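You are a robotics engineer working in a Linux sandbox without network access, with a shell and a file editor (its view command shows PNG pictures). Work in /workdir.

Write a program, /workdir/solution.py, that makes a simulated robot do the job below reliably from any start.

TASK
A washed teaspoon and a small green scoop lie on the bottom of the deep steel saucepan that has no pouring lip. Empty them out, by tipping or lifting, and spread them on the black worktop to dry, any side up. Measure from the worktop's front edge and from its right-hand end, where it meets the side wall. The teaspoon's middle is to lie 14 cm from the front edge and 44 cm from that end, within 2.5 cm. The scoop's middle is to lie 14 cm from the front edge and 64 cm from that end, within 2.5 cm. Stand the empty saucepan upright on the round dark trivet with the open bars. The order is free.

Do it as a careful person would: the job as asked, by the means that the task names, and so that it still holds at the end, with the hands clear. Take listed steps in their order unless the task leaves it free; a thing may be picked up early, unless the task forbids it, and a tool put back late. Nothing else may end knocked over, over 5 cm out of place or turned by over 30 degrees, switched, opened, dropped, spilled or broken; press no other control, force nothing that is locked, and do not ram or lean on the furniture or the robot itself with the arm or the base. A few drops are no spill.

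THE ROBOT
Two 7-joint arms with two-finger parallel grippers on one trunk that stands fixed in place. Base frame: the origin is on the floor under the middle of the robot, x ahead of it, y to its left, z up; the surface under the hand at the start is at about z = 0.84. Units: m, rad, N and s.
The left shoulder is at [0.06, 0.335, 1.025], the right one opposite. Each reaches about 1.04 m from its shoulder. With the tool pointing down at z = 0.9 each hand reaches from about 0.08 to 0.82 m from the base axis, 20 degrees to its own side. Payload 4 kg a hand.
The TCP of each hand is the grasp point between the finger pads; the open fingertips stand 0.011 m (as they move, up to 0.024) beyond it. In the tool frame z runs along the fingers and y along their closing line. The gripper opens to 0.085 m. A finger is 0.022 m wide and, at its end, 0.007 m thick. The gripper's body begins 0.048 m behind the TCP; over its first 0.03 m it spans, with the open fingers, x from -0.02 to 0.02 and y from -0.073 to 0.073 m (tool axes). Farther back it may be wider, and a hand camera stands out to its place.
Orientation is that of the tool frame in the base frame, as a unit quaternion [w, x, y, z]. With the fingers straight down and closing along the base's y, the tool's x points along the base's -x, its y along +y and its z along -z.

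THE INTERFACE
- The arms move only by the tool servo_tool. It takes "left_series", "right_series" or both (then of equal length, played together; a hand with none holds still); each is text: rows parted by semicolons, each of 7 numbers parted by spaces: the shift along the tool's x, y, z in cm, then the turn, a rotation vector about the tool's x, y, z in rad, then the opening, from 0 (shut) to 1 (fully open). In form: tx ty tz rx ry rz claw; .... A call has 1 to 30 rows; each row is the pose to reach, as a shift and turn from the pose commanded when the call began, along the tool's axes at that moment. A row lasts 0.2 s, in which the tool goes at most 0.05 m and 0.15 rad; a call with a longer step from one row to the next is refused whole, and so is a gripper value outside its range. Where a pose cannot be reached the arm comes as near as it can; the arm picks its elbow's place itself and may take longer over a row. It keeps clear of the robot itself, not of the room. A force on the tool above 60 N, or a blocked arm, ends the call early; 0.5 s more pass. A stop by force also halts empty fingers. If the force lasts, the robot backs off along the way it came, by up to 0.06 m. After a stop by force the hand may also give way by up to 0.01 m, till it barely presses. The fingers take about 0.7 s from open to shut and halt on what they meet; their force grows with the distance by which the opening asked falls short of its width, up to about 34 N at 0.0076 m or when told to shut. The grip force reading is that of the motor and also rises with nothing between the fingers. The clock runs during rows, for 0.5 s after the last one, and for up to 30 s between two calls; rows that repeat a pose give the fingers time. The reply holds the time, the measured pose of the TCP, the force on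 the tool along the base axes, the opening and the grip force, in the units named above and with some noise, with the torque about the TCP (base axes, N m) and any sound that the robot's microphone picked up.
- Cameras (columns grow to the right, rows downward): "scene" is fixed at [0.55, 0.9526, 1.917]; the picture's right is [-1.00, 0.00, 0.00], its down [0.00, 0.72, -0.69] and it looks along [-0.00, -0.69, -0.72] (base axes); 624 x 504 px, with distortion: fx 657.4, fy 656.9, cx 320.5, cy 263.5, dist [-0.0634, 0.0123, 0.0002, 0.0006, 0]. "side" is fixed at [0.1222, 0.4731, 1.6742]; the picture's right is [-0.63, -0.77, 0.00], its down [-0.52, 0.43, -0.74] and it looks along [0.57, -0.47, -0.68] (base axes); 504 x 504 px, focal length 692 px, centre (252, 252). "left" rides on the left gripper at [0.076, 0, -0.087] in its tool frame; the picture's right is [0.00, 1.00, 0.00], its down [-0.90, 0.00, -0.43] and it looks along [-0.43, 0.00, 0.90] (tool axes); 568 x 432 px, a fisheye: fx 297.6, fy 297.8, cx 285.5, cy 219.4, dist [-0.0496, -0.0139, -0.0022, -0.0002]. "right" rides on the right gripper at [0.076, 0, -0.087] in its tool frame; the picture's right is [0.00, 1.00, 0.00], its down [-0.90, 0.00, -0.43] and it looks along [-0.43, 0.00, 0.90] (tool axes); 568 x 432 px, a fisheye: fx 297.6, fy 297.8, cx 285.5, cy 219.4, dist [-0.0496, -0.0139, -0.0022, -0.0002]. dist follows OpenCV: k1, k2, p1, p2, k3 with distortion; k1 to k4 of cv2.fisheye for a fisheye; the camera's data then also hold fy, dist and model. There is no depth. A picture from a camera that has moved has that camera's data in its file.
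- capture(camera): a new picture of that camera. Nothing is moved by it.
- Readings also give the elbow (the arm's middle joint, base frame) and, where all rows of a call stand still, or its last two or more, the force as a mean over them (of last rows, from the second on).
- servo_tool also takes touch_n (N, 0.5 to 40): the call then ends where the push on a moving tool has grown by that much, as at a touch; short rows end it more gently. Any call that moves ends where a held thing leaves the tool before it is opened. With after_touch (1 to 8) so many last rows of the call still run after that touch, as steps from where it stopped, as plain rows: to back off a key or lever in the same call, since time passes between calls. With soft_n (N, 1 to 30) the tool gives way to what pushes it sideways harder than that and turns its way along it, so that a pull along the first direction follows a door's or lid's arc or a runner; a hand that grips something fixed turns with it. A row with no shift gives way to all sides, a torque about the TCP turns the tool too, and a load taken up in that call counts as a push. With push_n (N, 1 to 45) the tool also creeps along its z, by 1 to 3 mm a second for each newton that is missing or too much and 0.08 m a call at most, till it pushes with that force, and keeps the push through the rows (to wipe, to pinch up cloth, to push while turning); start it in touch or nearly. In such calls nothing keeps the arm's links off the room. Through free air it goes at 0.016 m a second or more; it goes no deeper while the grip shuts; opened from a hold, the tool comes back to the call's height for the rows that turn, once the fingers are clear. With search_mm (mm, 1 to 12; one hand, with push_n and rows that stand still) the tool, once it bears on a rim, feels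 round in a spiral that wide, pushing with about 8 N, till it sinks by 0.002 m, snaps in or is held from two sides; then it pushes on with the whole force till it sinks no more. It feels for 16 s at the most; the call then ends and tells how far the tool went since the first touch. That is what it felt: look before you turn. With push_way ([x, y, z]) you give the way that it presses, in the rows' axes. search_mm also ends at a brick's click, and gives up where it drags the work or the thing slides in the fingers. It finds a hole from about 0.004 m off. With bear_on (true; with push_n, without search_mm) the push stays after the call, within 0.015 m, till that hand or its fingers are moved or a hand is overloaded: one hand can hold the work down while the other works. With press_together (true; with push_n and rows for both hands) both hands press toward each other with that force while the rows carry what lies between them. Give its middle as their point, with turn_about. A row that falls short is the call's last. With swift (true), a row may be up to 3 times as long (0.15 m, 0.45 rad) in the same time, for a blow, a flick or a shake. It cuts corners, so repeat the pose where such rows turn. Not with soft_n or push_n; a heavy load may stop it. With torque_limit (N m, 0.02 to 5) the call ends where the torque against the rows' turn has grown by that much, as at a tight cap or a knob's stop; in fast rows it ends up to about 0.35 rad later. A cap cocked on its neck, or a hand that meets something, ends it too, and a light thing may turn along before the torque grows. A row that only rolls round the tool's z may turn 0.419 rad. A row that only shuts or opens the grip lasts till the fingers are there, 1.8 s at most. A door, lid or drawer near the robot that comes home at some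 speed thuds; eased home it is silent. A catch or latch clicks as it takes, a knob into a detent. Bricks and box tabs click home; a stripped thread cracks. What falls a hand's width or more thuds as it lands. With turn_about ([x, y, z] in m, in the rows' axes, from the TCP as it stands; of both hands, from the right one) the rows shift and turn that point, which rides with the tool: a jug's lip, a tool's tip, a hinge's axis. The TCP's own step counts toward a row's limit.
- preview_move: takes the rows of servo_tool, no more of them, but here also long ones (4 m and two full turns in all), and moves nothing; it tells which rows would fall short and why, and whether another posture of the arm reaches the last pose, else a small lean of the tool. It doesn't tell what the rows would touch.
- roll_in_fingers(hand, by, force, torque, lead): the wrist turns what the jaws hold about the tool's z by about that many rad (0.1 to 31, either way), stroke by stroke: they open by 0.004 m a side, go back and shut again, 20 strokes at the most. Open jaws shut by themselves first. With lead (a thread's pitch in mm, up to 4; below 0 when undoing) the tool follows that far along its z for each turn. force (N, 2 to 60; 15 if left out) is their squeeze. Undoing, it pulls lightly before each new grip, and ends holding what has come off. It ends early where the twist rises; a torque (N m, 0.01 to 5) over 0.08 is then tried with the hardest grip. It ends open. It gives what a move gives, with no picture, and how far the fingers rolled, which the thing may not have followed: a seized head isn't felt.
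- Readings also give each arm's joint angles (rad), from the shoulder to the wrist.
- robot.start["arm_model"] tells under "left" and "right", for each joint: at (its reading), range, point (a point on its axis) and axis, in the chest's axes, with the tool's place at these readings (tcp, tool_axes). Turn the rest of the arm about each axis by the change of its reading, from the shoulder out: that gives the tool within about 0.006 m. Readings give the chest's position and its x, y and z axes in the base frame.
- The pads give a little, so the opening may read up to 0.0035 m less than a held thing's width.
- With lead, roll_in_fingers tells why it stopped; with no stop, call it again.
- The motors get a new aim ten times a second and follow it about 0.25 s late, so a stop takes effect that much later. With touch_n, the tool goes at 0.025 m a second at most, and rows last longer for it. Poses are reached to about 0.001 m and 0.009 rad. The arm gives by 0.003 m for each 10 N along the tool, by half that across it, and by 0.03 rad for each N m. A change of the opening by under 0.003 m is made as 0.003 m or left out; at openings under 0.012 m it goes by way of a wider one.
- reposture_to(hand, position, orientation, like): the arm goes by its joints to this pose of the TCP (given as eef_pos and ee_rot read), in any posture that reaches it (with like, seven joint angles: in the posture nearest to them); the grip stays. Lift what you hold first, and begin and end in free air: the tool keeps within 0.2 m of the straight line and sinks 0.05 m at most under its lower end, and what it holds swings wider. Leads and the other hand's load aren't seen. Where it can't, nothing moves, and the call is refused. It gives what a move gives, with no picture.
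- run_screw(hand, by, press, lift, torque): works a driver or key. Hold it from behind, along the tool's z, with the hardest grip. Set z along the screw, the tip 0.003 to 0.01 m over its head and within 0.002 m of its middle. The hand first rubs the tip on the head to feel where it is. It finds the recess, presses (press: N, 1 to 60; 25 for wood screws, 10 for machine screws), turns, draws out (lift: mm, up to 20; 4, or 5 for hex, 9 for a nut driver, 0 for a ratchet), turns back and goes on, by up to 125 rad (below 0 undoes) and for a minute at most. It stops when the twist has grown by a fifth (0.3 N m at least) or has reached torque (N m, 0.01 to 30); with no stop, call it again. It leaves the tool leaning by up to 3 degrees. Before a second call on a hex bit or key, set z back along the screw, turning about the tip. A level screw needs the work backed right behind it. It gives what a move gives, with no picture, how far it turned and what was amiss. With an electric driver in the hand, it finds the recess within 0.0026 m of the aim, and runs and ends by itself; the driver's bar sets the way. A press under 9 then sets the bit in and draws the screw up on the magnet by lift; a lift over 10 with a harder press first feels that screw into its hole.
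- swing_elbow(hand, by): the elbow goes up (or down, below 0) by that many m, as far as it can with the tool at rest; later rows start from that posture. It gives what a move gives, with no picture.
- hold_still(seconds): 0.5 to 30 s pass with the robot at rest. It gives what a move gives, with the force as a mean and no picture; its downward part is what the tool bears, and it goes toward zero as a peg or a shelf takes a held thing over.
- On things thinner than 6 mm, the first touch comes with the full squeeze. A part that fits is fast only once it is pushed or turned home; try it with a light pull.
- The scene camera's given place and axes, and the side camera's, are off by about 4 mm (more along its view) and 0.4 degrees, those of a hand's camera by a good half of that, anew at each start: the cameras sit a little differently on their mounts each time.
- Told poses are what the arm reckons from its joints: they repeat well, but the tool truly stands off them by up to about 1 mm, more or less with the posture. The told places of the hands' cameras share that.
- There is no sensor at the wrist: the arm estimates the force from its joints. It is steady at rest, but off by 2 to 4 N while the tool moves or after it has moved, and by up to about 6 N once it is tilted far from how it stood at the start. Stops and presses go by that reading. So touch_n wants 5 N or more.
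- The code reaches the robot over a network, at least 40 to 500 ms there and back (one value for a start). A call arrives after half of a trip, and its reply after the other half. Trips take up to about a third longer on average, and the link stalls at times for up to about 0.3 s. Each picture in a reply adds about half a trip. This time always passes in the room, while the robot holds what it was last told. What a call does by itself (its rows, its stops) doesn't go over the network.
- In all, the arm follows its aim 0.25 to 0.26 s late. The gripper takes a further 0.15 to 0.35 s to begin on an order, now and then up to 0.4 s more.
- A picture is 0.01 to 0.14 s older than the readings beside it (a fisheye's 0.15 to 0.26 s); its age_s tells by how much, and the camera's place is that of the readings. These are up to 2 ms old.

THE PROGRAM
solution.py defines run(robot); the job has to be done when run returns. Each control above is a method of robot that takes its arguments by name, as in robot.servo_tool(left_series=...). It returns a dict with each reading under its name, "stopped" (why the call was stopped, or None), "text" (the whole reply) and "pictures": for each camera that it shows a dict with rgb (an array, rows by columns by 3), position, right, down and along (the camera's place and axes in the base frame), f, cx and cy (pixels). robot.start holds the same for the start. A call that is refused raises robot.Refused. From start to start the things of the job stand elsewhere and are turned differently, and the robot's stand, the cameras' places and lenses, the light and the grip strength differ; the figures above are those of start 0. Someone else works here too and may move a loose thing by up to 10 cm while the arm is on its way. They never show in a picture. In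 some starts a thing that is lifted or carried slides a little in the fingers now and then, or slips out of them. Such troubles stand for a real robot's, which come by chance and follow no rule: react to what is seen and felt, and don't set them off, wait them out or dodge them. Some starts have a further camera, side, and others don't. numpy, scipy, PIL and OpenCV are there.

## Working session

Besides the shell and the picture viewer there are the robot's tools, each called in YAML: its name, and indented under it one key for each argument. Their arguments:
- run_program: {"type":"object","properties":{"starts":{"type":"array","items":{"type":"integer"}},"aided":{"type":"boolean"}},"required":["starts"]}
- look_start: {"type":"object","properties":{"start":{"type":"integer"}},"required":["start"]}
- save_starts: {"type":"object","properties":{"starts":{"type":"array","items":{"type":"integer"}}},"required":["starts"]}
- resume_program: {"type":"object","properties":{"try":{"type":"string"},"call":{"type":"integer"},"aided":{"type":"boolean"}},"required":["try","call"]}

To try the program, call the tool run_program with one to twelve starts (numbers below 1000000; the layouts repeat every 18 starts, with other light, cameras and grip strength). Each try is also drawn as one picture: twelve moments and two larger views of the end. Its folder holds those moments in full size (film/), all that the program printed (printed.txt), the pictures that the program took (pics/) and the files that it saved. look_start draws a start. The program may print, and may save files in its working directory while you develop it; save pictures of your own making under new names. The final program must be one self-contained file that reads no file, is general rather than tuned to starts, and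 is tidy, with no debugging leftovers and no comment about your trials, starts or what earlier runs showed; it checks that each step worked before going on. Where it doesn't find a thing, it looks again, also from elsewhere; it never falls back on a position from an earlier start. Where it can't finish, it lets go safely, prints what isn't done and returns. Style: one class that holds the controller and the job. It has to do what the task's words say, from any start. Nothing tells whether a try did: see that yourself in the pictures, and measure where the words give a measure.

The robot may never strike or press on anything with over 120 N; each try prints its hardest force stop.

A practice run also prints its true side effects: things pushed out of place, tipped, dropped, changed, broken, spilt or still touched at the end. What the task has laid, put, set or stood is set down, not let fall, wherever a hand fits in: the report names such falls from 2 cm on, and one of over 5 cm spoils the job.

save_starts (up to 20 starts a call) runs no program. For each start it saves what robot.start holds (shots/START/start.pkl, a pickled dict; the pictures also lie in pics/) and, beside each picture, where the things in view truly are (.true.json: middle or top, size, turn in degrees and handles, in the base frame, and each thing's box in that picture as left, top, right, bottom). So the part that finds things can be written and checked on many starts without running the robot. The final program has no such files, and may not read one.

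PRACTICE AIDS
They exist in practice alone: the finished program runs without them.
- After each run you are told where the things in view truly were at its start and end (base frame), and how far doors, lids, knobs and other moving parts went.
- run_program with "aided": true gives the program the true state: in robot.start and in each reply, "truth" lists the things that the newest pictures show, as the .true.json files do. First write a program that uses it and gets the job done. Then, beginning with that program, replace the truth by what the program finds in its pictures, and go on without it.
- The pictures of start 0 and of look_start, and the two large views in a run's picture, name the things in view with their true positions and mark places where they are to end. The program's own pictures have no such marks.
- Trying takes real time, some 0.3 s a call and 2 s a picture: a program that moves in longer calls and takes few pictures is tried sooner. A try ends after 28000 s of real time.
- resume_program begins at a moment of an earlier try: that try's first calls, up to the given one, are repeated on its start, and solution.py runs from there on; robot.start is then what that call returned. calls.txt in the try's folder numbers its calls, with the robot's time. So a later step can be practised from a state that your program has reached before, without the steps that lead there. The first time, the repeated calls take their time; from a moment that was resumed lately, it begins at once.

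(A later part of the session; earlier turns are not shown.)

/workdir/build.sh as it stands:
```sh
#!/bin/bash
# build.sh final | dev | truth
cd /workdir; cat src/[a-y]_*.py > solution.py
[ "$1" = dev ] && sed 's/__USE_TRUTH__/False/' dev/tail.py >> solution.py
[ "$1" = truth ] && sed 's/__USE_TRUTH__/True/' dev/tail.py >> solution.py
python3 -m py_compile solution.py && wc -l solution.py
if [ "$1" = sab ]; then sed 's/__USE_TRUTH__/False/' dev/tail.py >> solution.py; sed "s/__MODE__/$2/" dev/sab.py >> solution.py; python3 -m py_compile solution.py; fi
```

run_program:
  starts: [15,14]
  aided: true

```text
start 15: the program ran to its end; ended at 1001 s after 365 calls; force stops 0; side effects: none; picture: runs/035_start15/film.png
truly, at the start (base frame, m): teaspoon middle [0.71, 0.15, 0.852], turned -90.0 degrees; black stone worktop top [0.69, 0.4, 0.84], turned -90.0 degrees; measuring scoop middle [0.66, 0.176, 0.854], turned -90.0 degrees; saucepan middle [0.773, 0.15, 0.889], turned 0.0 degrees; trivet middle [0.672, -0.129, 0.849], turned 83.0 degrees; kettle plug middle [0.476, -0.457, 1.028], turned 180.0 degrees; dish cloth middle [0.453, -0.338, 0.843], its own corners [[0.369, -0.248, 0.843], [0.363, -0.417, 0.843], [0.532, -0.424, 0.844], [0.537, -0.255, 0.843]], 100% lying open; side wall socket switch middle [0.522, -0.467, 1.04], turned to 0.0 degrees (shut 0.0, open 10.0); jar lid middle [0.645, 0.408, 0.943], turned -90.0 degrees; kettle base middle [0.62, -0.365, 0.852], turned -28.0 degrees; milk powder jar middle [0.645, 0.408, 0.894], turned -90.0 degrees; kettle cord middle [0.634, -0.459, 0.864]
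truly, at the end (base frame, m): teaspoon middle [0.665, 0.052, 0.905], turned -122.0 degrees; black stone worktop top [0.69, 0.4, 0.84], turned -90.0 degrees; measuring scoop middle [0.653, 0.162, 0.854], turned -174.0 degrees; saucepan middle [0.773, 0.149, 0.889], turned 0.0 degrees; trivet middle [0.672, -0.129, 0.849], turned 83.0 degrees; kettle plug middle [0.476, -0.457, 1.028], turned 180.0 degrees; side wall socket switch middle [0.522, -0.467, 1.04], turned to 0.0 degrees (shut 0.0, open 10.0); dish cloth middle [0.453, -0.338, 0.843], its own corners [[0.369, -0.248, 0.843], [0.363, -0.417, 0.843], [0.532, -0.424, 0.844], [0.537, -0.255, 0.843]], 100% lying open; jar lid middle [0.645, 0.408, 0.943], turned -90.0 degrees; kettle base middle [0.62, -0.365, 0.852], turned -28.0 degrees; kettle cord middle [0.634, -0.459, 0.864]; milk powder jar middle [0.645, 0.408, 0.894], turned -90.0 degrees
truly, parts that move: side wall socket switch turns from 0 (shut) to 10 (open) degrees: 0 at the start, 0 to 0 on the way, 0 at the end; top drawer slides from 0 (shut) to 567 (open) mm: 0 at the start, 0 to 0 on the way, 0 at the end; second drawer slides from 0 (shut) to 567 (open) mm: 0 at the start, 0 to 0 on the way, 0 at the end
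Trouble: sabotage drop.
Trouble: sabotage drop.
Trouble: the left hand fell short (stopped in row 4 (left hand): the held thing left the tool; the commanded pose is now the measured one).
Trouble: sabotage drop.
Trouble: the fingers missed the teaspoon.
Trouble: the fingers missed the teaspoon.
Trouble: the fingers missed the teaspoon.
Trouble: the fingers missed the teaspoon.
Trouble: the fingers missed the teaspoon.
Trouble: the fingers missed the teaspoon.
Trouble: the fingers missed the teaspoon.
Trouble: the fingers missed the teaspoon.
Trouble: the fingers missed the teaspoon.
Trouble: the fingers missed the teaspoon.
Trouble: the fingers missed the teaspoon.
Trouble: the fingers missed the teaspoon.
Not in place: the teaspoon, the scoop, the pan.

start 14: the program ran to its end; ended at 2302 s after 971 calls; force stops 0; side effects: scoop was dropped, not set down; teaspoon was dropped, not set down; picture: runs/035_start14/film.png
truly, at the start (base frame, m): teaspoon middle [0.76, 0.1, 0.852], turned -90.0 degrees; black stone worktop top [0.74, 0.35, 0.84], turned -90.0 degrees; measuring scoop middle [0.71, 0.126, 0.854], turned -90.0 degrees; saucepan middle [0.823, 0.1, 0.889], turned 0.0 degrees; trivet middle [0.95, -0.211, 0.849], turned -48.0 degrees; dish cloth middle [0.503, -0.388, 0.843], its own corners [[0.419, -0.298, 0.843], [0.413, -0.467, 0.843], [0.582, -0.474, 0.844], [0.587, -0.305, 0.843]], 100% lying open; kettle plug middle [0.526, -0.507, 1.028], turned 180.0 degrees; side wall socket switch middle [0.572, -0.517, 1.04], turned to 0.0 degrees (shut 0.0, open 10.0); kettle base middle [0.67, -0.415, 0.852], turned -28.0 degrees
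truly, at the end (base frame, m): teaspoon middle [0.533, -0.105, 0.847], turned 166.0 degrees; black stone worktop top [0.74, 0.35, 0.84], turned -90.0 degrees; measuring scoop middle [0.391, 0.187, 0.009], turned -52.0 degrees; saucepan middle [0.622, 0.02, 0.889], turned -142.0 degrees; trivet middle [0.95, -0.211, 0.849], turned -48.0 degrees; kettle plug middle [0.526, -0.507, 1.028], turned 180.0 degrees; side wall socket switch middle [0.572, -0.517, 1.04], turned to 0.0 degrees (shut 0.0, open 10.0); dish cloth middle [0.503, -0.388, 0.843], its own corners [[0.419, -0.298, 0.843], [0.413, -0.467, 0.843], [0.582, -0.474, 0.844], [0.587, -0.305, 0.843]], 100% lying open; kettle base middle [0.67, -0.415, 0.852], turned -28.0 degrees; jar lid middle [0.695, 0.358, 0.943], turned -90.0 degrees; kettle cord middle [0.684, -0.509, 0.864]
truly, parts that move: side wall socket switch turns from 0 (shut) to 10 (open) degrees: 0 at the start, 0 to 0 on the way, 0 at the end; top drawer slides from 0 (shut) to 567 (open) mm: 0 at the start, 0 to 0 on the way, 0 at the end; left food cupboard door turns from 0 (shut) to 108 (open) degrees: 0 at the start, 0 to 0 on the way, 0 at the end
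Trouble: sabotage drop.
Trouble: sabotage drop.
Trouble: the fingers missed the teaspoon.
Trouble: sabotage drop.
Trouble: sabotage drop.
Trouble: sabotage drop.
Trouble: sabotage drop.
Trouble: sabotage drop.
Trouble: the fingers missed the teaspoon.
Trouble: the fingers missed the teaspoon.
Trouble: the fingers missed the teaspoon.
Trouble: sabotage drop.
Trouble: the fingers missed the teaspoon.
Trouble: the fingers missed the teaspoon.
Trouble: the fingers missed the teaspoon.
Trouble: the fingers missed the teaspoon.
Trouble: the fingers missed the teaspoon.
Trouble: the fingers missed the teaspoon.
Trouble: sabotage drop.
Trouble: the scoop was not found.
Trouble: the fingers missed the scoop.
Trouble: the fingers missed the scoop.
Trouble: the fingers missed the scoop.
Trouble: the fingers missed the scoop.
Trouble: sabotage drop.
Trouble: sabotage drop.
Trouble: sabotage drop.
Trouble: the fingers missed the scoop.
Trouble: the fingers missed the scoop.
Trouble: the fingers missed the scoop.
Trouble: sabotage drop.
Trouble: sabotage drop.
Trouble: the scoop was not found.
Trouble: the scoop was not found.
Trouble: the scoop was not found.
Trouble: the scoop was not found.
Trouble: the scoop was not found.
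Trouble: the scoop was not found.
Trouble: the scoop was not found.
Trouble: the scoop was not found.
Trouble: the scoop was not found.
Trouble: the scoop was not found.
Trouble: the scoop was not found.
Trouble: the scoop was not found.
Not in place: the scoop, the pan.
```

```bash
cd /workdir && ./build.sh final; for r in 035_start15 035_start14; do echo $r; grep -E "DROP|LET GO|^> #[0-9]+ (fetch|turn)" runs/$r/log.txt | sed -e 's/LET GO the fingers missed.*/MISS/; s/LET GO sabotage drop//; s/^> //; s/LET GO //; s/teaspoon/sp/; s/scoop/sc/; s/ fetch//; s/ o[0-9]* w/ w/; s/  */ /g' | cut -c1-62 | tr '\n' ';' | sed 's/DROP/\nDROP/g' | cut -c1-330; echo; done
```

```text
1373 solution.py
035_start15
#15 sp/l tilt6 ln-6 w7 gap11;
DROP sp r0.054 -> r0.016 z[0.002 0.023] tilt13 mis0;;#41 sp/l tilt0 ln0 w5 gap13;
DROP sp r0.031 -> r0.018 z[-0.01 0.03] tilt155 mis1;;#60 sp/l tilt6 ln6 w5 gap12;the left hand fell short (stopped in row 4 (left hand): the he;#74 sp/l tilt19 ln18 w7 gap17;
DROP sp r0.112 -> r0.100 z[-0.004 0.135] tilt71 mis2;;#111 sp/r tilt24 ln0 w7 gap355;MISS;#151 sp/r tilt6 ln0 w7 gap344;MISS;#177 sp/l tilt0 ln0 w7 gap336;MISS;#198 sp/l tilt12 ln0 w7 gap380;MISS;#220 sp/r tilt13 ln-6 w7 gap313;MISS;#235 sp/r tilt19 ln6 w5 gap326;MISS;#262 sp/r tilt0 ln0 w7 gap98;MISS;#286 sp/r tilt12 ln0 w7 gap

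035_start14
#8 sp/l tilt13 ln-12 w7 gap13;
DROP sp r0.054 -> r0.038 z[0.003 0.021] tilt7 mis0;;#25 sp/l tilt22 ln11 w7 gap11;
DROP sp r0.031 -> r0.027 z[-0.01 0.03] tilt155 mis1;;#42 sp/l tilt19 ln6 w7 gap10;MISS;#56 sp/l tilt13 ln6 w7 gap10;
DROP sp r0.112 -> r0.153 z[-0.003 0.019] tilt176 mis2;;#77 sp/r tilt17 ln-12 w7 gap16;
DROP sp r0.096 -> r0.112 z[-0.003 0.019] tilt176 mis1;;#96 sp/r tilt24 ln-24 w8 gap12;
DROP sp r0.114 -> r0.118 z[0. 0.014] tilt0 mis1;;#115 sp/r tilt19 ln-18 w7 gap12;
DROP sp r0.030 -> r0.019 z[0.005 0.019] tilt0 mis1;;#132 sp/l tilt13 ln6 w7 gap10;
DROP sp r0.033 -> r0.008 z[-0.011 0.031] tilt150 mis1;;#149 sp/l tilt17 ln-12 w7 gap13;MISS;#163 sp/l tilt13 ln-6 w7 gap13;MISS;#177 sp/l tilt17 ln-12 w7 gap16;MISS;#191 sp/l tilt17 ln-12 w7 gap19;
DROP sp r0.046 -> r0.037 z[0.002 0.024] tilt176 mis4;;#208 sp/l tilt17 ln12 w7 gap10;MISS;#222 sp/l tilt17 ln12 w7 gap11;MISS;#236 sp/l tilt22 ln11 w7 gap11;MISS;#250 sp/l tilt17 ln12 w7 gap12;MISS;#264 sp/l tilt17 ln12 w7 gap14;MISS;#278 sp/l tilt17 ln12 w7 gap11;MISS;#292 sp/l tilt17 ln12 w7 gap14;#310 sc/l tilt27 ln-23 w12 ga
DROP sc r0.079 -> r0.070 z[-0.005 0.035] tilt84 mis7;;the sc was not found;#363 turn/l at-150 tilt0 by-133 to[0.696 0.077];#380 sc/l tilt31 ln-30 w12 gap5;MISS;#394 sc/l tilt31 ln-30 w12 gap4;MISS;#408 sc/l tilt27 ln-23 w12 gap7;MISS;#422 sc/l tilt25 ln-24 w12 gap7;MISS;#436 sc/l tilt25 ln17 w28 gap6;
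DROP sc r0.068 -> r0.143 z[0. 0.018] tilt0 mis6;;#459 sc/l tilt22 ln18 w28 gap12;
DROP sc r0.041 -> r0.034 z[-0.005 0.035] tilt84 mis1;;#475 sc/l tilt12 ln-12 w28 gap11;
DROP sc r0.088 -> r0.059 z[-0.005 0.035] tilt84 mis1;;#492 sc/l tilt27 ln23 w12 gap9;MISS;#506 sc/l tilt25 ln24 w12 gap7;MISS;#520 sc/l tilt24 ln24 w12 gap7;MISS;#534 sc/l tilt31 ln30 w12 gap5;
DROP sc r0.065 -> r0.166 z[0. 0.018] tilt0 mis4;;#557 sc/l tilt12 ln0 w28 gap17;
DROP sc r0.118 -> r0.320 z[-0.84 -0.822] tilt0 mis1;;the sc was not found;the sc was not found;the sc was not found;the sc was not found;the sc was not found;the sc was not found;the sc was not found;the sc was not found;the sc was not found;the sc was not found;the sc was not found;the sc was not found;
```

```bash
cd /workdir && ./build.sh final && cmp solution.py dev/final_v1.py && echo same && wc -l src/*.py solution.py && cat build.sh
```

```text
1373 solution.py
same
   420 src/a_head.py
   207 src/b_see.py
   746 src/c_job.py
  1373 solution.py
  2746 total
#!/bin/bash
# build.sh final | dev | truth
cd /workdir; cat src/[a-y]_*.py > solution.py
[ "$1" = dev ] && sed 's/__USE_TRUTH__/False/' dev/tail.py >> solution.py
[ "$1" = truth ] && sed 's/__USE_TRUTH__/True/' dev/tail.py >> solution.py
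python3 -m py_compile solution.py && wc -l solution.py
if [ "$1" = sab ]; then sed 's/__USE_TRUTH__/False/' dev/tail.py >> solution.py; sed "s/__MODE__/$2/" dev/sab.py >> solution.py; python3 -m py_compile solution.py; fi
```

```bash
cd /workdir && cat src/a_head.py
```

```text
"""Lifts a teaspoon and a scoop out of a saucepan, lays them out, and stands the pan on a trivet.

Poses are 4 x 4 matrices in the robot's base frame, and most helpers take whole arrays of them.
The worktop's frame has its origin in the front right corner, x pointing to the back wall and y
along the front edge. The pan's frame has its origin under its middle and x along the handle.
A utensil's frame has its origin under its middle and x pointing from the bowl to the handle.
A hold is the tool's pose in the frame of the thing that it holds.
"""
from itertools import product

import cv2
import numpy as np
from scipy.ndimage import distance_transform_edt, maximum_filter1d
from scipy.spatial.transform import Rotation

# The job: the utensils' places in the worktop's frame, what counts as done, and when to give up.
GOALS = {"teaspoon": (0.14, 0.44), "scoop": (0.14, 0.64)}
LAID_WITHIN, STOOD_WITHIN = 0.012, 0.02
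MOST_STEPS, MOST_MISHAPS = 30, 12

# The robot.
HANDS = ("left", "right")
OTHER = {"left": "right", "right": "left"}
FULL_OPENING, HANDLE_OPENING, RIM_OPENING = 0.085, 0.065, 0.036
CAMERA_PLACE, CAMERA_PITCH = (0.076, 0.0, -0.087), 0.443
WRIST_TO_TCP, WRIST_REACH = 0.31, (0.27, 0.728)
LINK_RADIUS, ARMS_APART = 0.055, 0.17
# The masses borne at the elbow, the wrist, the TCP and the pan, and the kg m that a shoulder holds.
MASSES, SHOULDER_LIMIT = (1.99, 1.97, 1.07, 0.65), 3.45

# The kitchen, in the worktop's frame but for the height of its top.
TOP, DEPTH, WALL_JOINT = 0.84, 0.70, 0.003
CUPBOARD_FRONT, CUPBOARD_BOTTOM = 0.35, 0.55
WALL_FITTINGS, CLUTTER_HEIGHT = 0.045, 0.13
# The map of clutter: its cell, and how far it reaches beyond the front edge.
CELL, OVERREACH = 0.01, 0.3
# The places over which a hand looks to measure the worktop's edges, and to search the whole of it.
MEASURING_SPOTS = ((0.15, 0.3), (0.15, 0.55), (0.25, 0.2), (0.12, 0.4), (0.3, 0.3))
SEARCH_SPOTS = ((0.3, 0.65), (0.45, 0.35), (0.15, 0.35), (0.5, 0.7), (0.15, 0.7), (0.3, 0.95),
                (0.3, 0.15))

# The pan and the trivet.
PAN_RADIUS, PAN_INSIDE, PAN_FLOOR_RADIUS = 0.090, 0.083, 0.078
RIM_RADIUS, PAN_HEIGHT, PAN_FLOOR = 0.0878, 0.096, 0.005
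HANDLE_END, PAN_WEIGHT = 0.256, 5.5
TRIVET_RADIUS, TRIVET_HEIGHT = 0.090, 0.018
BAR_PITCH, BAR_WIDTH = 0.0205, 0.008
SIDE_BY_SIDE = PAN_RADIUS + TRIVET_RADIUS + 0.01
# The freedom of a fit to the pan, in three shifts and three turns.
AT_REST = (0.004, 0.004, 0.002, 0, 0, 0.02)
UPRIGHT = (0.004, 0.004, 0.005, 0, 0, 0.03)
ASLANT = (0.004, 0.004, 0.004, 0.1, 0.1, 0.03)

# The utensils.
LENGTHS = {"teaspoon": 0.14, "scoop": 0.08}
UTENSIL_HEIGHT, SCOOP_BOWL = 0.012, -0.026
# Where a utensil can be taken: the place along it, its width there, the greatest height of the
# fingertips, the greatest skew of the jaws, and a cost.
GRIPS = {
    "teaspoon": [(0.01, 0.007, 0.008, 0.15, 0.0), (-0.01, 0.005, 0.008, 0.15, 0.3),
                 (0.03, 0.008, 0.008, 0.15, 0.5)],
    "scoop": [(SCOOP_BOWL, 0.028, 0.012, 0.6, 0.0), (0.003, 0.012, 0.012, 0.15, 0.5)],
}
# How the jaws can stand round it: their offset to one side, the mean room on a side, and a cost.
JAW_SETTINGS = ((0.0, 0.009, 0.0), (-0.006, 0.015, 0.15), (0.006, 0.015, 0.15),
                (-0.012, 0.021, 0.3), (0.012, 0.021, 0.3), (0.0, 0.005, 0.6))


def vec(x, y, z):
    return np.stack(np.broadcast_arrays(x, y, z), -1).astype(float)


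def pose(position=(0, 0, 0), turn=(0, 0, 0)):
    """Poses from positions and rotation vectors."""
    position, turn = np.broadcast_arrays(np.asarray(position, float), np.asarray(turn, float))
    result = np.zeros(position.shape[:-1] + (4, 4))
    matrices = Rotation.from_rotvec(turn.reshape(-1, 3).copy()).as_matrix()
    result[..., :3, :3] = matrices.reshape(position.shape + (3,))
    result[..., :3, 3] = position
    result[..., 3, 3] = 1
    return result


def shift(x=0, y=0, z=0):
    return pose(vec(x, y, z))


def flat(x, y, z, heading=0):
    return pose(vec(x, y, z), vec(0, 0, heading))


def aim(heading, tilt=0, lean=0):
    """The tool pointing down, its camera toward the heading, tilted that way and leant aside."""
    down = flat(0, 0, 0, heading) @ pose(turn=(np.pi, 0, 0))
    return down @ pose(turn=vec(0, tilt, 0)) @ pose(turn=vec(lean, 0, 0))


# The tool in the pan's frame. Taken like this, the handle's end bears against the hand's body.
HANDLE_HOLD = shift(0.135, 0, 0.076) @ aim(np.pi, np.radians(45))
HANDLE_BEARING = np.array([0.235, 0.0, 0.095])
RIM_HOLD = (0.0845, 0.0, 0.065)


def sagging(angle):
    """How a pan turns, in its own frame, when its handle slides down between the fingers."""
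    return pose(HANDLE_BEARING, vec(0, -angle, 0)) @ pose(-HANDLE_BEARING)


def turn_of(poses):
    """The rotation vectors of poses."""
    vectors = Rotation.from_matrix(poses[..., :3, :3].reshape(-1, 3, 3)).as_rotvec()
    return vectors.reshape(poses.shape[:-2] + (3,))


def heading_of(poses):
    return np.arctan2(poses[..., 1, 0], poses[..., 0, 0])


def tilt_of(poses):
    return np.arcsin(np.linalg.norm(poses[..., :2, 2], axis=-1).clip(0, 1))


def wrist_of(tools):
    return tools[..., :3, 3] - WRIST_TO_TCP * tools[..., :3, 2]


def wrap(angle):
    return (angle + np.pi) % (2 * np.pi) - np.pi


def apart(first, second):
    """The level distance between poses."""
    return np.linalg.norm(first[..., :2, 3] - second[..., :2, 3], axis=-1)


def carry(poses, points):
    """Points given in the frames of poses, in the base frame."""
    return points @ np.swapaxes(poses[..., :3, :3], -1, -2) + poses[..., None, :3, 3]


def inside(frame, points):
    """Points of the base frame, in another frame."""
    return (points - frame[:3, 3]) @ frame[:3, :3]


def between(first, second, shares):
    """Poses on the straight way from one pose to another, along a new axis."""
    first, second = np.broadcast_arrays(first, second)
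    step = np.linalg.inv(first) @ second
    shares = np.asarray(shares)[:, None]
    steps = pose(step[..., None, :3, 3] * shares, turn_of(step)[..., None, :] * shares)
    return first[..., None, :, :] @ steps


def combinations(*choices):
    """Every combination of some choices, as one flat array for each of them."""
    return [axis.ravel() for axis in np.meshgrid(*choices, indexing="ij")]


def degrees(first, last, step):
    """Evenly spaced angles, given in degrees, in radians."""
    return np.radians(np.arange(first, last + step / 2, step))


def circle(radius, height, count=48):
    angles = np.arange(count) * 2 * np.pi / count
    return vec(radius * np.cos(angles), radius * np.sin(angles), height)


def block_gap(*excesses):
    """The signed distance from a block, given how far a point lies beyond each of its faces."""
    excesses = np.stack(np.broadcast_arrays(*excesses))
    return np.linalg.norm(np.maximum(excesses, 0), axis=0) + np.minimum(excesses.max(0), 0)


def hand_blocks(opening):
    """The gripper with its camera as convex blocks, each given by the corners of two end faces."""
    half = opening / 2
    link = np.arcsin((half - 0.0057) / 0.0575)
    crank = 0.699 - link
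    tip = 0.0575 * np.cos(link) - 0.033
    knuckle_y = 0.0366 + 0.0315 * np.cos(crank) + 0.0041 * np.sin(crank)
    knuckle_z = -0.0835 + 0.0315 * np.sin(crank) - 0.0041 * np.cos(crank)
    finger = np.array([
        (tip, -0.011, 0.011, half, half + 0.0075),
        (tip - 0.025, -0.011, 0.011, half, half + 0.009),
        (tip - 0.037, -0.0135, 0.0135, half, half + 0.018),
        (tip - 0.048, -0.0135, 0.0135, half, half + 0.0315),
        (min(knuckle_z, tip - 0.06), -0.0135, 0.0135, 0.0, knuckle_y),
        (knuckle_z - 0.01, -0.0135, 0.0135, 0.0, knuckle_y - 0.003),
    ])
    body = [(-0.048, -0.02, 0.02, -0.03, 0.03), (-0.085, -0.03, 0.03, -0.04, 0.04),
            (-0.1, -0.04, 0.04, -0.04, 0.04), (-0.2, -0.045, 0.045, -0.045, 0.045)]
    camera = [(-0.08, 0.062, 0.092, -0.022, 0.022), (-0.115, 0.03, 0.1, -0.022, 0.022),
              (-0.14, 0.0, 0.085, -0.045, 0.045), (-0.17, 0.0, 0.085, -0.045, 0.045)]
    plug = [(-0.085, -0.055, 0.0, -0.02, 0.02), (-0.12, -0.055, 0.0, -0.02, 0.02)]
    blocks = []
    for part in (finger, finger * (1, 1, 1, -1, -1), body, camera, plug):
        faces = [[(x0, y0, z), (x1, y0, z), (x1, y1, z), (x0, y1, z)] for z, x0, x1, y0, y1 in part]
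        blocks += zip(faces, faces[1:])
    return np.array(blocks)


def hand_points(opening):
    """Points along the edges of the hand's blocks."""
    blocks = hand_blocks(opening)
    faces = np.concatenate([blocks, (blocks + np.roll(blocks, 1, axis=2)) / 2], axis=2)
    points = np.concatenate([faces, faces.mean(1, keepdims=True)], axis=1).reshape(-1, 3)
    return np.unique(points.round(4), axis=0)


def handle_top(radius):
    return 0.077 + 0.18 * (radius - 0.135)


def handle_edge(side):
    radius = np.linspace(0.105, HANDLE_END - 0.012, 16)
    return vec(radius, side * (0.010 + 0.025 * (radius - 0.135)), handle_top(radius))


def pan_blocks():
    """Points that span the pan's body, and points that span its handle."""
    body = np.vstack([circle(PAN_RADIUS, PAN_HEIGHT), circle(PAN_INSIDE, 0.0)])
    ends = [(radius, side, handle_top(radius) - drop) for radius in (PAN_INSIDE, HANDLE_END)
            for side in (-0.013, 0.013) for drop in (0.0, 0.008)]
    return body, np.vstack([handle_edge(-1), handle_edge(1), ends])


def stances(pan, trivet):
    """The ways a pan with its rim at a given place can rest: by the trivet, on it or aslant."""
    rim = pan @ shift(z=PAN_HEIGHT)
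    distance = apart(rim, trivet)
    axis = np.cross((0, 0, 1), rim[:3, 3] - trivet[:3, 3]) / max(distance, 1e-6)
    slope = np.arcsin(TRIVET_HEIGHT / np.clip(distance - 0.027, 0.06, 0.16))
    options = [(0.16, np.inf, 0.0, 0.0), (0.0, 0.115, TRIVET_HEIGHT, 0.0),
               (0.075, SIDE_BY_SIDE, PAN_FLOOR_RADIUS * np.sin(slope), slope)]
    return [pose(vec(*rim[:2, 3], TOP + rise + PAN_HEIGHT * np.cos(tilt)), tilt * axis)
            @ flat(0, 0, -PAN_HEIGHT, heading_of(pan))
            for nearest, farthest, rise, tilt in options if nearest <= distance < farthest]


def pan_gap(pan, points, within=False):
    """How far points are from the pan and the room under it, or from its wall if within it."""
    x, y, z = np.moveaxis(inside(pan, points), -1, 0)
    radius = np.hypot(x, y)
    inner = np.minimum(PAN_FLOOR_RADIUS + 0.15 * z, PAN_INSIDE)
    body = block_gap(inner - radius if within else radius - PAN_RADIUS, z - PAN_HEIGHT)
    handle = block_gap(np.maximum(PAN_RADIUS - x, x - HANDLE_END), np.abs(y) - 0.013,
                       z - handle_top(x))
    return np.minimum(body, handle)


def utensil_points(name):
    """Points round a utensil's underside."""
    along, across = combinations(np.linspace(-0.5, 0.5, 15) * LENGTHS[name], (-1, 0, 1))
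    return vec(along, across * np.where(along < -0.15 * LENGTHS[name], 0.013, 0.005), 0.0)


def outline(*strokes):
    """Points and outward normals along strokes that run anticlockwise round a shape."""
    points = np.vstack(strokes)
    tangents = np.vstack([np.gradient(stroke, axis=0) for stroke in strokes])
    normals = vec(tangents[:, 1], -tangents[:, 0], 0.0)
    return points, normals / np.linalg.norm(normals, axis=1, keepdims=True)


def rim_outline():
    return outline(circle(RIM_RADIUS, PAN_HEIGHT, 96))


def handle_outline():
    return outline(handle_edge(-1), handle_edge(1)[::-1])


def trivet_outline():
    ring = TRIVET_RADIUS - BAR_WIDTH
    strokes = [circle(TRIVET_RADIUS, 0.0, 96), circle(ring, 0.0, 48)[::-1]]
    for middle in np.arange(-3, 4) * BAR_PITCH:
        reach = np.sqrt(ring ** 2 - middle ** 2) - BAR_WIDTH
        along = np.linspace(-reach, reach, 12)
        strokes += [vec(-side * along, middle + side * BAR_WIDTH / 2, 0.0) for side in (-1, 1)]
    return outline(*strokes)


def spoon_outlines():
    """The outline of the teaspoon's bowl, and that of its handle."""
    bowl = circle(1.0, 0.0, 36)[2:-1] * (0.0225, 0.014, 0.0) + (-0.0475, 0.0, UTENSIL_HEIGHT)
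    along = np.linspace(-0.02, 0.066, 30)
    edge = vec(along, 0.0026 + 0.024 * along.clip(0), 0.008)
    return outline(bowl), outline(edge * (1, -1, 1), edge[::-1])


def make_view(picture):
    """A picture as colour, log brightness, greenness and a mask, with its camera's model."""
    u, _, vt = np.linalg.svd([picture["right"], picture["down"], picture["along"]])
    rgb = cv2.GaussianBlur(np.asarray(picture["rgb"], np.float32), (0, 0), 0.7)
    bright = rgb[rgb.mean(2) >= np.percentile(rgb.mean(2), 70)] + 1
    red, green, blue = np.moveaxis(rgb / np.median(bright / bright[:, 1:2], axis=0), -1, 0)
    greenness = np.minimum(green - red, 1.6 * green - 0.8 * (red + blue)) / np.sqrt(green + 20)
    return {
        "place": np.asarray(picture["position"], float),
        "axes": u @ vt,
        "focal": np.array([picture["f"], picture.get("fy", picture["f"])]),
        "centre": np.array([picture["cx"], picture["cy"]]),
        "lens": np.asarray(picture.get("dist", np.zeros(5)), float),
        "fisheye": picture.get("model") == "fisheye",
        "colour": rgb + 10,
        "grey": np.log(rgb.mean(2) + 10),
        "green": greenness.astype(np.float32),
        "clear": np.ones(rgb.shape[:2], np.uint8),
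    }


def project(view, points):
    """The pixels of points, and whether these lie within the lens's field."""
    x, y, z = np.moveaxis((points - view["place"]) @ view["axes"].T, -1, 0)
    lens, radius = view["lens"], np.hypot(x, y) + 1e-9
    angle = np.arctan2(radius, z)
    if view["fisheye"]:
        bent = np.minimum(angle, 1.3)
        bent = bent * np.polyval([*lens[3::-1], 1], bent ** 2)
    else:
        bent = np.tan(np.minimum(angle, 0.9))
        bent = bent * np.polyval([lens[4], lens[1], lens[0], 1], bent ** 2)
    pixels = np.stack([x, y], -1) * (bent / radius)[..., None] * view["focal"] + view["centre"]
    return pixels, angle < 0.95


def sample(view, channel, points):
    """A channel's values at a 2-d array of points, and which of these show in the picture."""
    pixels, in_field = project(view, points)
    pixels = pixels.astype(np.float32)
    values = cv2.remap(view[channel], pixels, None, cv2.INTER_LINEAR, None, cv2.BORDER_REPLICATE)
    return values, in_field & (cv2.remap(view["clear"], pixels, None, cv2.INTER_NEAREST) > 0)


def square(size):
    return np.ones((size, size), np.uint8)


def silhouette(view, blocks, margin=0):
    """The pixels that convex blocks cover, widened by a margin in pixels."""
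    covered = np.zeros_like(view["clear"])
    for block in blocks:
        points = block.reshape(-1, 3)
        points = points[(points - view["place"]) @ view["axes"][2] > 0.01]
        if len(points) > 2:
            corners = project(view, points)[0].round().astype(np.int32)
            cv2.fillConvexPoly(covered, cv2.convexHull(corners), 1)
    return cv2.dilate(covered, square(2 * margin + 1))


def without(view, frame, blocks, margin):
    """The view without what some blocks, given in a frame, hide of it."""
    hidden = silhouette(view, [carry(frame, block) for block in blocks], margin)
    return {**view, "clear": view["clear"] & (1 - hidden)}


def level_grid(frame, reach_x, reach_y, cell):
    """A 2-d array of points in a frame's level plane."""
    x, y = np.meshgrid(np.arange(*reach_x, cell), np.arange(*reach_y, cell), indexing="ij")
    return carry(frame, vec(x, y, 0.0))


def edges(view, grid):
    """The slope of brightness over a grid, as complex numbers up to size 1, and where it shows."""
    grey, seen = sample(view, "grey", grid)
    grey = cv2.GaussianBlur(grey, (0, 0), 0.8)
    seen = cv2.erode(seen.astype(np.uint8), square(5)).astype(np.float32)
    slope = np.gradient(grey, axis=0) + 1j * np.gradient(grey, axis=1)
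    return seen * slope / np.hypot(np.abs(slope), 0.12), seen


def fine_lines(view, grid):
    """Like edges, but for sharp detail of either contrast: the slope's angle is doubled."""
    grey, seen = sample(view, "grey", grid)
    detail = cv2.GaussianBlur(grey, (0, 0), 0.5) - cv2.GaussianBlur(grey, (0, 0), 2.0)
    seen = cv2.erode(seen.astype(np.uint8), square(3)).astype(np.float32)
    doubled = (np.gradient(detail, axis=0) + 1j * np.gradient(detail, axis=1)) ** 2
    real, imag, size = (cv2.GaussianBlur(part, (0, 0), 0.8)
                        for part in (doubled.real, doubled.imag, np.abs(doubled)))
    return seen * (real + 1j * imag) / (size + 0.025 ** 2), seen


def match_map(field, seen, shape, heading, cell, order):
    """For each grid cell, how well an outline put there follows a field's slopes, from -1 to 1."""
    turn = np.exp(1j * heading)
    places = shape[0] @ (1, 1j, 0) * turn / cell
    slopes = (shape[1] @ (-1, -1j, 0) * turn) ** order
    reach = int(np.abs(places).max()) + 2
    cells = tuple(np.round([places.real, places.imag]).astype(int) + reach)

    def gather(image, weights):
        kernel = np.zeros((2 * reach + 1,) * 2, np.float32)
        np.add.at(kernel, cells, weights)
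        return cv2.filter2D(image.astype(np.float32), -1, kernel, borderType=cv2.BORDER_CONSTANT)

    total = gather(field.real, slopes.real) + gather(field.imag, slopes.imag)
    return total / np.maximum(gather(seen, 1.0), 0.6 * len(places))


def outline_fit(view, shape, poses, width, least=0.4):
    """How well an outline at each of some poses parts a bright inside from a dark outside."""
    points, normals = shape
    inner, inner_seen = sample(view, "grey", carry(poses, points - width * normals))
    outer, outer_seen = sample(view, "grey", carry(poses, points + width * normals))
    seen = inner_seen & outer_seen
    steps = np.tanh((inner - outer) / 0.4) * seen
    return steps.sum(-1) / np.maximum(seen.sum(-1), least * len(points))


def polish(score, start, spread, rounds=10):
    """The pose near a start that scores best; spread gives the freedom in 3 shifts and 3 turns."""
    random = np.random.default_rng(0)
    middle, spread = np.zeros(6), np.asarray(spread, float)
    for _ in range(rounds):
        steps = middle + spread * random.standard_normal((300, 6))
        best = steps[np.argsort(-score(start @ pose(steps[:, :3], steps[:, 3:])))[:25]]
        middle, spread = best.mean(0), 0.3 * spread + 0.7 * best.std(0)
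    return start @ pose(middle[:3], middle[3:])
```

```bash
cd /workdir && cat src/b_see.py
```

```text
def search_worktop(views):
    """The worktop's frame, roughly, from the lines where its dark top ends; None if unclear."""
    cell = 0.006
    grid = level_grid(flat(0, 0, TOP), (-0.6, 1.5), (-1.5, 1.5), cell)
    spots, slopes = [], []
    for view in views:
        field, _ = edges(view, grid)
        grey, seen = sample(view, "grey", grid)
        darkest = cv2.erode(cv2.blur(grey, (3, 3)), square(5))
        if seen.any():
            keep = (np.abs(field) > 0.3) & (darkest < np.percentile(grey[seen], 25) + 0.4)
            spots += list(grid[keep] @ (1, 1j, 0))
            slopes += list(field[keep])
    spots, slopes = np.array(spots), np.array(slopes)

    def lengths(outward, offsets):
        """How much edge, dark side inward, lies on each of some parallel lines."""
        slope = slopes / outward
        keep = slope.real > 3 * np.abs(slope.imag)
        bins = np.append(offsets, offsets[-1] + cell) - cell / 2
        votes = np.histogram((spots[keep] / outward).real, bins, weights=slope.real[keep])[0]
        return cell * np.convolve(votes, (0.25, 0.5, 0.25), "same")

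    fronts, ends = np.arange(0.12, 0.7, cell), np.arange(0.15, 1.3, cell)
    fits = []
    for heading in degrees(-80, 80, 1):
        inward = np.exp(1j * heading)
        front, end = lengths(-inward, -fronts[::-1])[::-1], lengths(-1j * inward, ends)
        both = front + lengths(inward, fronts + DEPTH)
        fits.append((both.max() + end.max(), min(front[both.argmax()], end.max()),
                     heading, fronts[both.argmax()], ends[end.argmax()]))
    _, shortest, heading, front, end = max(fits)
    return flat(0, 0, TOP, heading) @ shift(front, -end) if shortest > 0.3 else None


def edge_offsets(view, frame, line, outward):
    """The points of a line at which the worktop's colour is seen to end, and how far out."""
    across = np.arange(-0.03, 0.03, 0.001)
    colour, seen = sample(view, "colour", carry(frame, line[:, None] + across[:, None] * outward))
    shown = seen.all(1) & (np.linalg.norm(carry(frame, line) - view["place"], axis=1) < 0.6)
    # From outside, the slab's face shows, and its lower edge is not the one to measure from.
    if not shown.any() or inside(frame, view["place"]) @ outward > -0.02:
        return line[:0], across[:0]
    top, top_seen = sample(view, "colour", level_grid(frame, (0, 0.45), (0, 1.0), 0.01))
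    colour = cv2.blur(colour, (1, 11))
    inner, steps = colour[:, :-7], np.linalg.norm(colour[:, 7:] - colour[:, 3:-4], axis=-1)
    shade = np.log(inner / np.median(top[top_seen], axis=0))
    stone = (np.abs(shade.mean(-1)) < 0.8) & (shade.std(-1) < 0.07)
    steps *= stone & (steps > 0.2 * inner.mean(-1)) & (steps == maximum_filter1d(steps, 7, axis=1))
    shown &= steps.any(1)
    return line[shown], across[5 + steps[shown].argmax(1)]


def refine_worktop(views, frame):
    """The worktop's frame fitted to its edges in close views; None if these don't show enough."""
    sides = [(vec(0, np.arange(0.05, 1.0, 0.002), 0), vec(-1, 0, 0)),
             (vec(np.arange(0.04, DEPTH - 0.04, 0.002), WALL_JOINT, 0), vec(0, -1, 0))]
    rows = [(*outward[:2], np.cross(point, outward)[2], offset) for line, outward in sides
            for view in views for point, offset in zip(*edge_offsets(view, frame, line, outward))]
    terms, offsets = np.split(np.reshape(rows, (-1, 4)), [3], axis=1)
    fit = np.zeros((3, 1))
    for scale in (0.02, 0.01, 0.007, 0.005, 0.005, 0.005):
        weights = 1 / (1 + ((terms @ fit - offsets) / scale) ** 2)
        fit = np.linalg.lstsq(terms * weights, offsets * weights, rcond=None)[0]
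    front, end, lever = terms[np.abs(terms @ fit - offsets)[:, 0] < 0.005].T
    by_goals = np.abs(lever - np.mean([y for _, y in GOALS.values()])) < 0.2
    if min(np.count_nonzero(front[by_goals]), np.count_nonzero(end)) < 50:
        return None
    return frame @ flat(fit[0, 0], fit[1, 0], 0, fit[2, 0])


def best_match(view, frame, shapes, headings, cell, reach=((0, DEPTH), (0, 1.3)), order=1):
    """The best pose in a level plane for a shape of one or more outlines, and its score."""
    grid = level_grid(frame, *reach, cell)
    field, seen = (edges if order == 1 else fine_lines)(view, grid)
    best, best_score = frame, -1.0
    for heading in headings:
        maps = [match_map(field, seen, shape, heading, cell, order) for shape in shapes]
        scores = np.min(maps, axis=0)
        spot = np.unravel_index(scores.argmax(), scores.shape)
        if scores[spot] > best_score:
            best, best_score = flat(*grid[spot], heading_of(frame) + heading), scores[spot]
    return best, best_score


def without_walls(view, worktop):
    """The view without the bright walls, against which steel doesn't stand out."""
    ground = level_grid(worktop, (-0.5, DEPTH), (0.0, 1.8), 0.0399)
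    return {**view, "clear": view["clear"] & silhouette(view, [ground])}


def fit_pan(view, worktop, start, spread):
    """The pan's pose near a start, fitted to its rim and handle, and how well each of them fits."""
    view, rim, handle = without_walls(view, worktop), rim_outline(), handle_outline()
    to_foot = shift(z=-PAN_HEIGHT)
    found = start @ shift(z=PAN_HEIGHT)
    for width, share in ((0.004, 1.0), (0.0015, 0.3)):
        def score(rims):
            return (outline_fit(view, rim, rims @ to_foot, width)
                    + 0.3 * outline_fit(view, handle, rims @ to_foot, 2 * width))
        found = polish(score, found, share * np.array(spread))
    found = found @ to_foot
    return (found, outline_fit(view, rim, found[None], 0.002)[0],
            outline_fit(view, handle, found[None], 0.004)[0])


def detect_pan(view, worktop):
    """The pose of the pan anywhere in a view, and how well its rim and its handle fit."""
    view = without_walls(view, worktop)
    fits = []
    for height in (PAN_HEIGHT, PAN_HEIGHT + TRIVET_HEIGHT):
        rim, _ = best_match(view, worktop @ shift(z=height), [rim_outline()], [0.0], 0.004)
        poses = rim @ flat(0, 0, -PAN_HEIGHT, degrees(0, 358.5, 1.5))
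        start = poses[outline_fit(view, handle_outline(), poses, 0.005).argmax()]
        fits.append(fit_pan(view, worktop, start, UPRIGHT))
    level = max(fits, key=lambda fit: fit[1])
    tilted = fit_pan(view, worktop, level[0], ASLANT)
    return tilted if sum(tilted[1:]) > sum(level[1:]) + 0.1 else level


def measure_sag(view, worktop, pan):
    """The angle by which a pan that is held by its handle hangs below a given pose."""
    angles = degrees(-3, 18, 0.25)
    scores = outline_fit(without_walls(view, worktop), rim_outline(), pan @ sagging(angles), 0.003)
    return angles[scores.argmax()]


def detect_trivet(view, worktop):
    """The pose of the trivet's top anywhere in a view, and how well its ring and bars fit."""
    shape = trivet_outline()
    top = worktop @ shift(z=TRIVET_HEIGHT)
    found, _ = best_match(view, top, [shape], degrees(0, 175, 5), 0.003)
    found = polish(lambda poses: outline_fit(view, shape, poses, 0.003), found,
                   (0.002, 0.002, 0, 0, 0, 0.04), 6)
    return found, outline_fit(view, shape, found[None], 0.003)[0]


def detect_ring(view, worktop, pan):
    """The pose of the trivet's top if its ring shows from under the pan, and how well it fits."""
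    pan = fit_pan(view, worktop, pan, ASLANT)[0]
    body = np.vstack([circle(PAN_RADIUS + 0.005, PAN_HEIGHT), circle(PAN_FLOOR_RADIUS - 0.004, 0)])
    view = without(without_walls(view, worktop), pan, [body, pan_blocks()[1]], 1)
    offsets = np.arange(-SIDE_BY_SIDE, SIDE_BY_SIDE, 0.003)
    poses = flat(*combinations(pan[0, 3] + offsets, pan[1, 3] + offsets), TOP + TRIVET_HEIGHT)
    scores = outline_fit(view, outline(circle(TRIVET_RADIUS, -0.003, 72)), poses, 0.0035)
    return poses[scores.argmax()], scores.max()


def floor_and_worktop(view, pan):
    """The view without the pan's wall and handle."""
    floor = circle(PAN_FLOOR_RADIUS + 0.001, PAN_FLOOR + UTENSIL_HEIGHT)
    within = view["clear"].copy()
    for ring in (floor, circle(PAN_INSIDE, PAN_HEIGHT)):
        within &= silhouette(view, [carry(pan, ring)])
    return {**view, "clear": without(view, pan, pan_blocks(), 5)["clear"] | within}


def detect_teaspoon(view, near, reach):
    """The teaspoon's pose within reach of a place, and how well its bowl and handle fit."""
    green = cv2.dilate((cv2.blur(view["green"], (5, 5)) > 1.0).astype(np.uint8), square(9))
    view = {**view, "clear": view["clear"] & (1 - green)}
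    window = ((-reach - 0.07, reach + 0.07),) * 2
    found, score = best_match(view, near @ shift(z=UTENSIL_HEIGHT), spoon_outlines(),
                              degrees(0, 357, 3), 0.0015, window, order=2)
    return found @ shift(z=-UTENSIL_HEIGHT), score


def detect_scoop(view, near, reach):
    """The scoop's pose within reach of a place, and how like it the greenest patch there is."""
    cell, window = 0.001, (-reach - 0.04, reach + 0.04)
    grid = level_grid(near @ shift(z=UTENSIL_HEIGHT), window, window, cell)
    green, seen = sample(view, "green", grid)
    green = cv2.GaussianBlur(green * seen, (0, 0), 1.0)
    peak = cv2.blur(green, (9, 9)).max()
    mask = cv2.morphologyEx((green > 0.4 * peak).astype(np.uint8), cv2.MORPH_CLOSE, square(7))
    count, labels = cv2.connectedComponents(mask)
    if count < 2:
        return near, 0.0
    patch = labels == 1 + np.bincount(labels.ravel(), green.ravel())[1:].argmax()
    depth = distance_transform_edt(patch) * cell
    bowl = grid[depth > 0.8 * depth.max()].mean(0)
    handle = grid[patch] - bowl
    length = np.linalg.norm(handle, axis=1)
    if not (0.0085 < depth.max() < 0.02 and 0.035 < length.max() < 0.085):
        return near, 0.0
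    heading = np.arctan2(*handle[length > 0.022].mean(0)[1::-1])
    return flat(*bowl[:2], near[2, 3], heading) @ shift(-SCOOP_BOWL), min(peak / 2, 1.0)


def clutter_gaps(views, worktop, pan):
    """For a grid over the worktop, the distance to the nearest thing that isn't part of the job."""
    grid = level_grid(worktop, (-OVERREACH, DEPTH), (0, 1.4), CELL)
    bare, covered = np.zeros((2, *grid.shape[:2]), bool)
    x, y, _ = np.moveaxis(inside(worktop, grid), -1, 0)
    for view in views:
        grey, seen = sample(without(view, pan, pan_blocks(), 8), "grey", grid)
        seen &= (x > 0.01) & (x < DEPTH - 0.03) & (y > 0.03)
        if seen.any():
            dark = grey < np.median(grey[seen]) + 0.7
            bare |= seen & dark
            covered |= seen & ~dark
    taken = cv2.morphologyEx((covered & ~bare).astype(np.uint8), cv2.MORPH_OPEN, square(3))
    # A far corner counts as taken, so that a bare worktop has distances too.
    taken[-1, -1] = 1
    return (distance_transform_edt(1 - taken) - 1) * CELL
```

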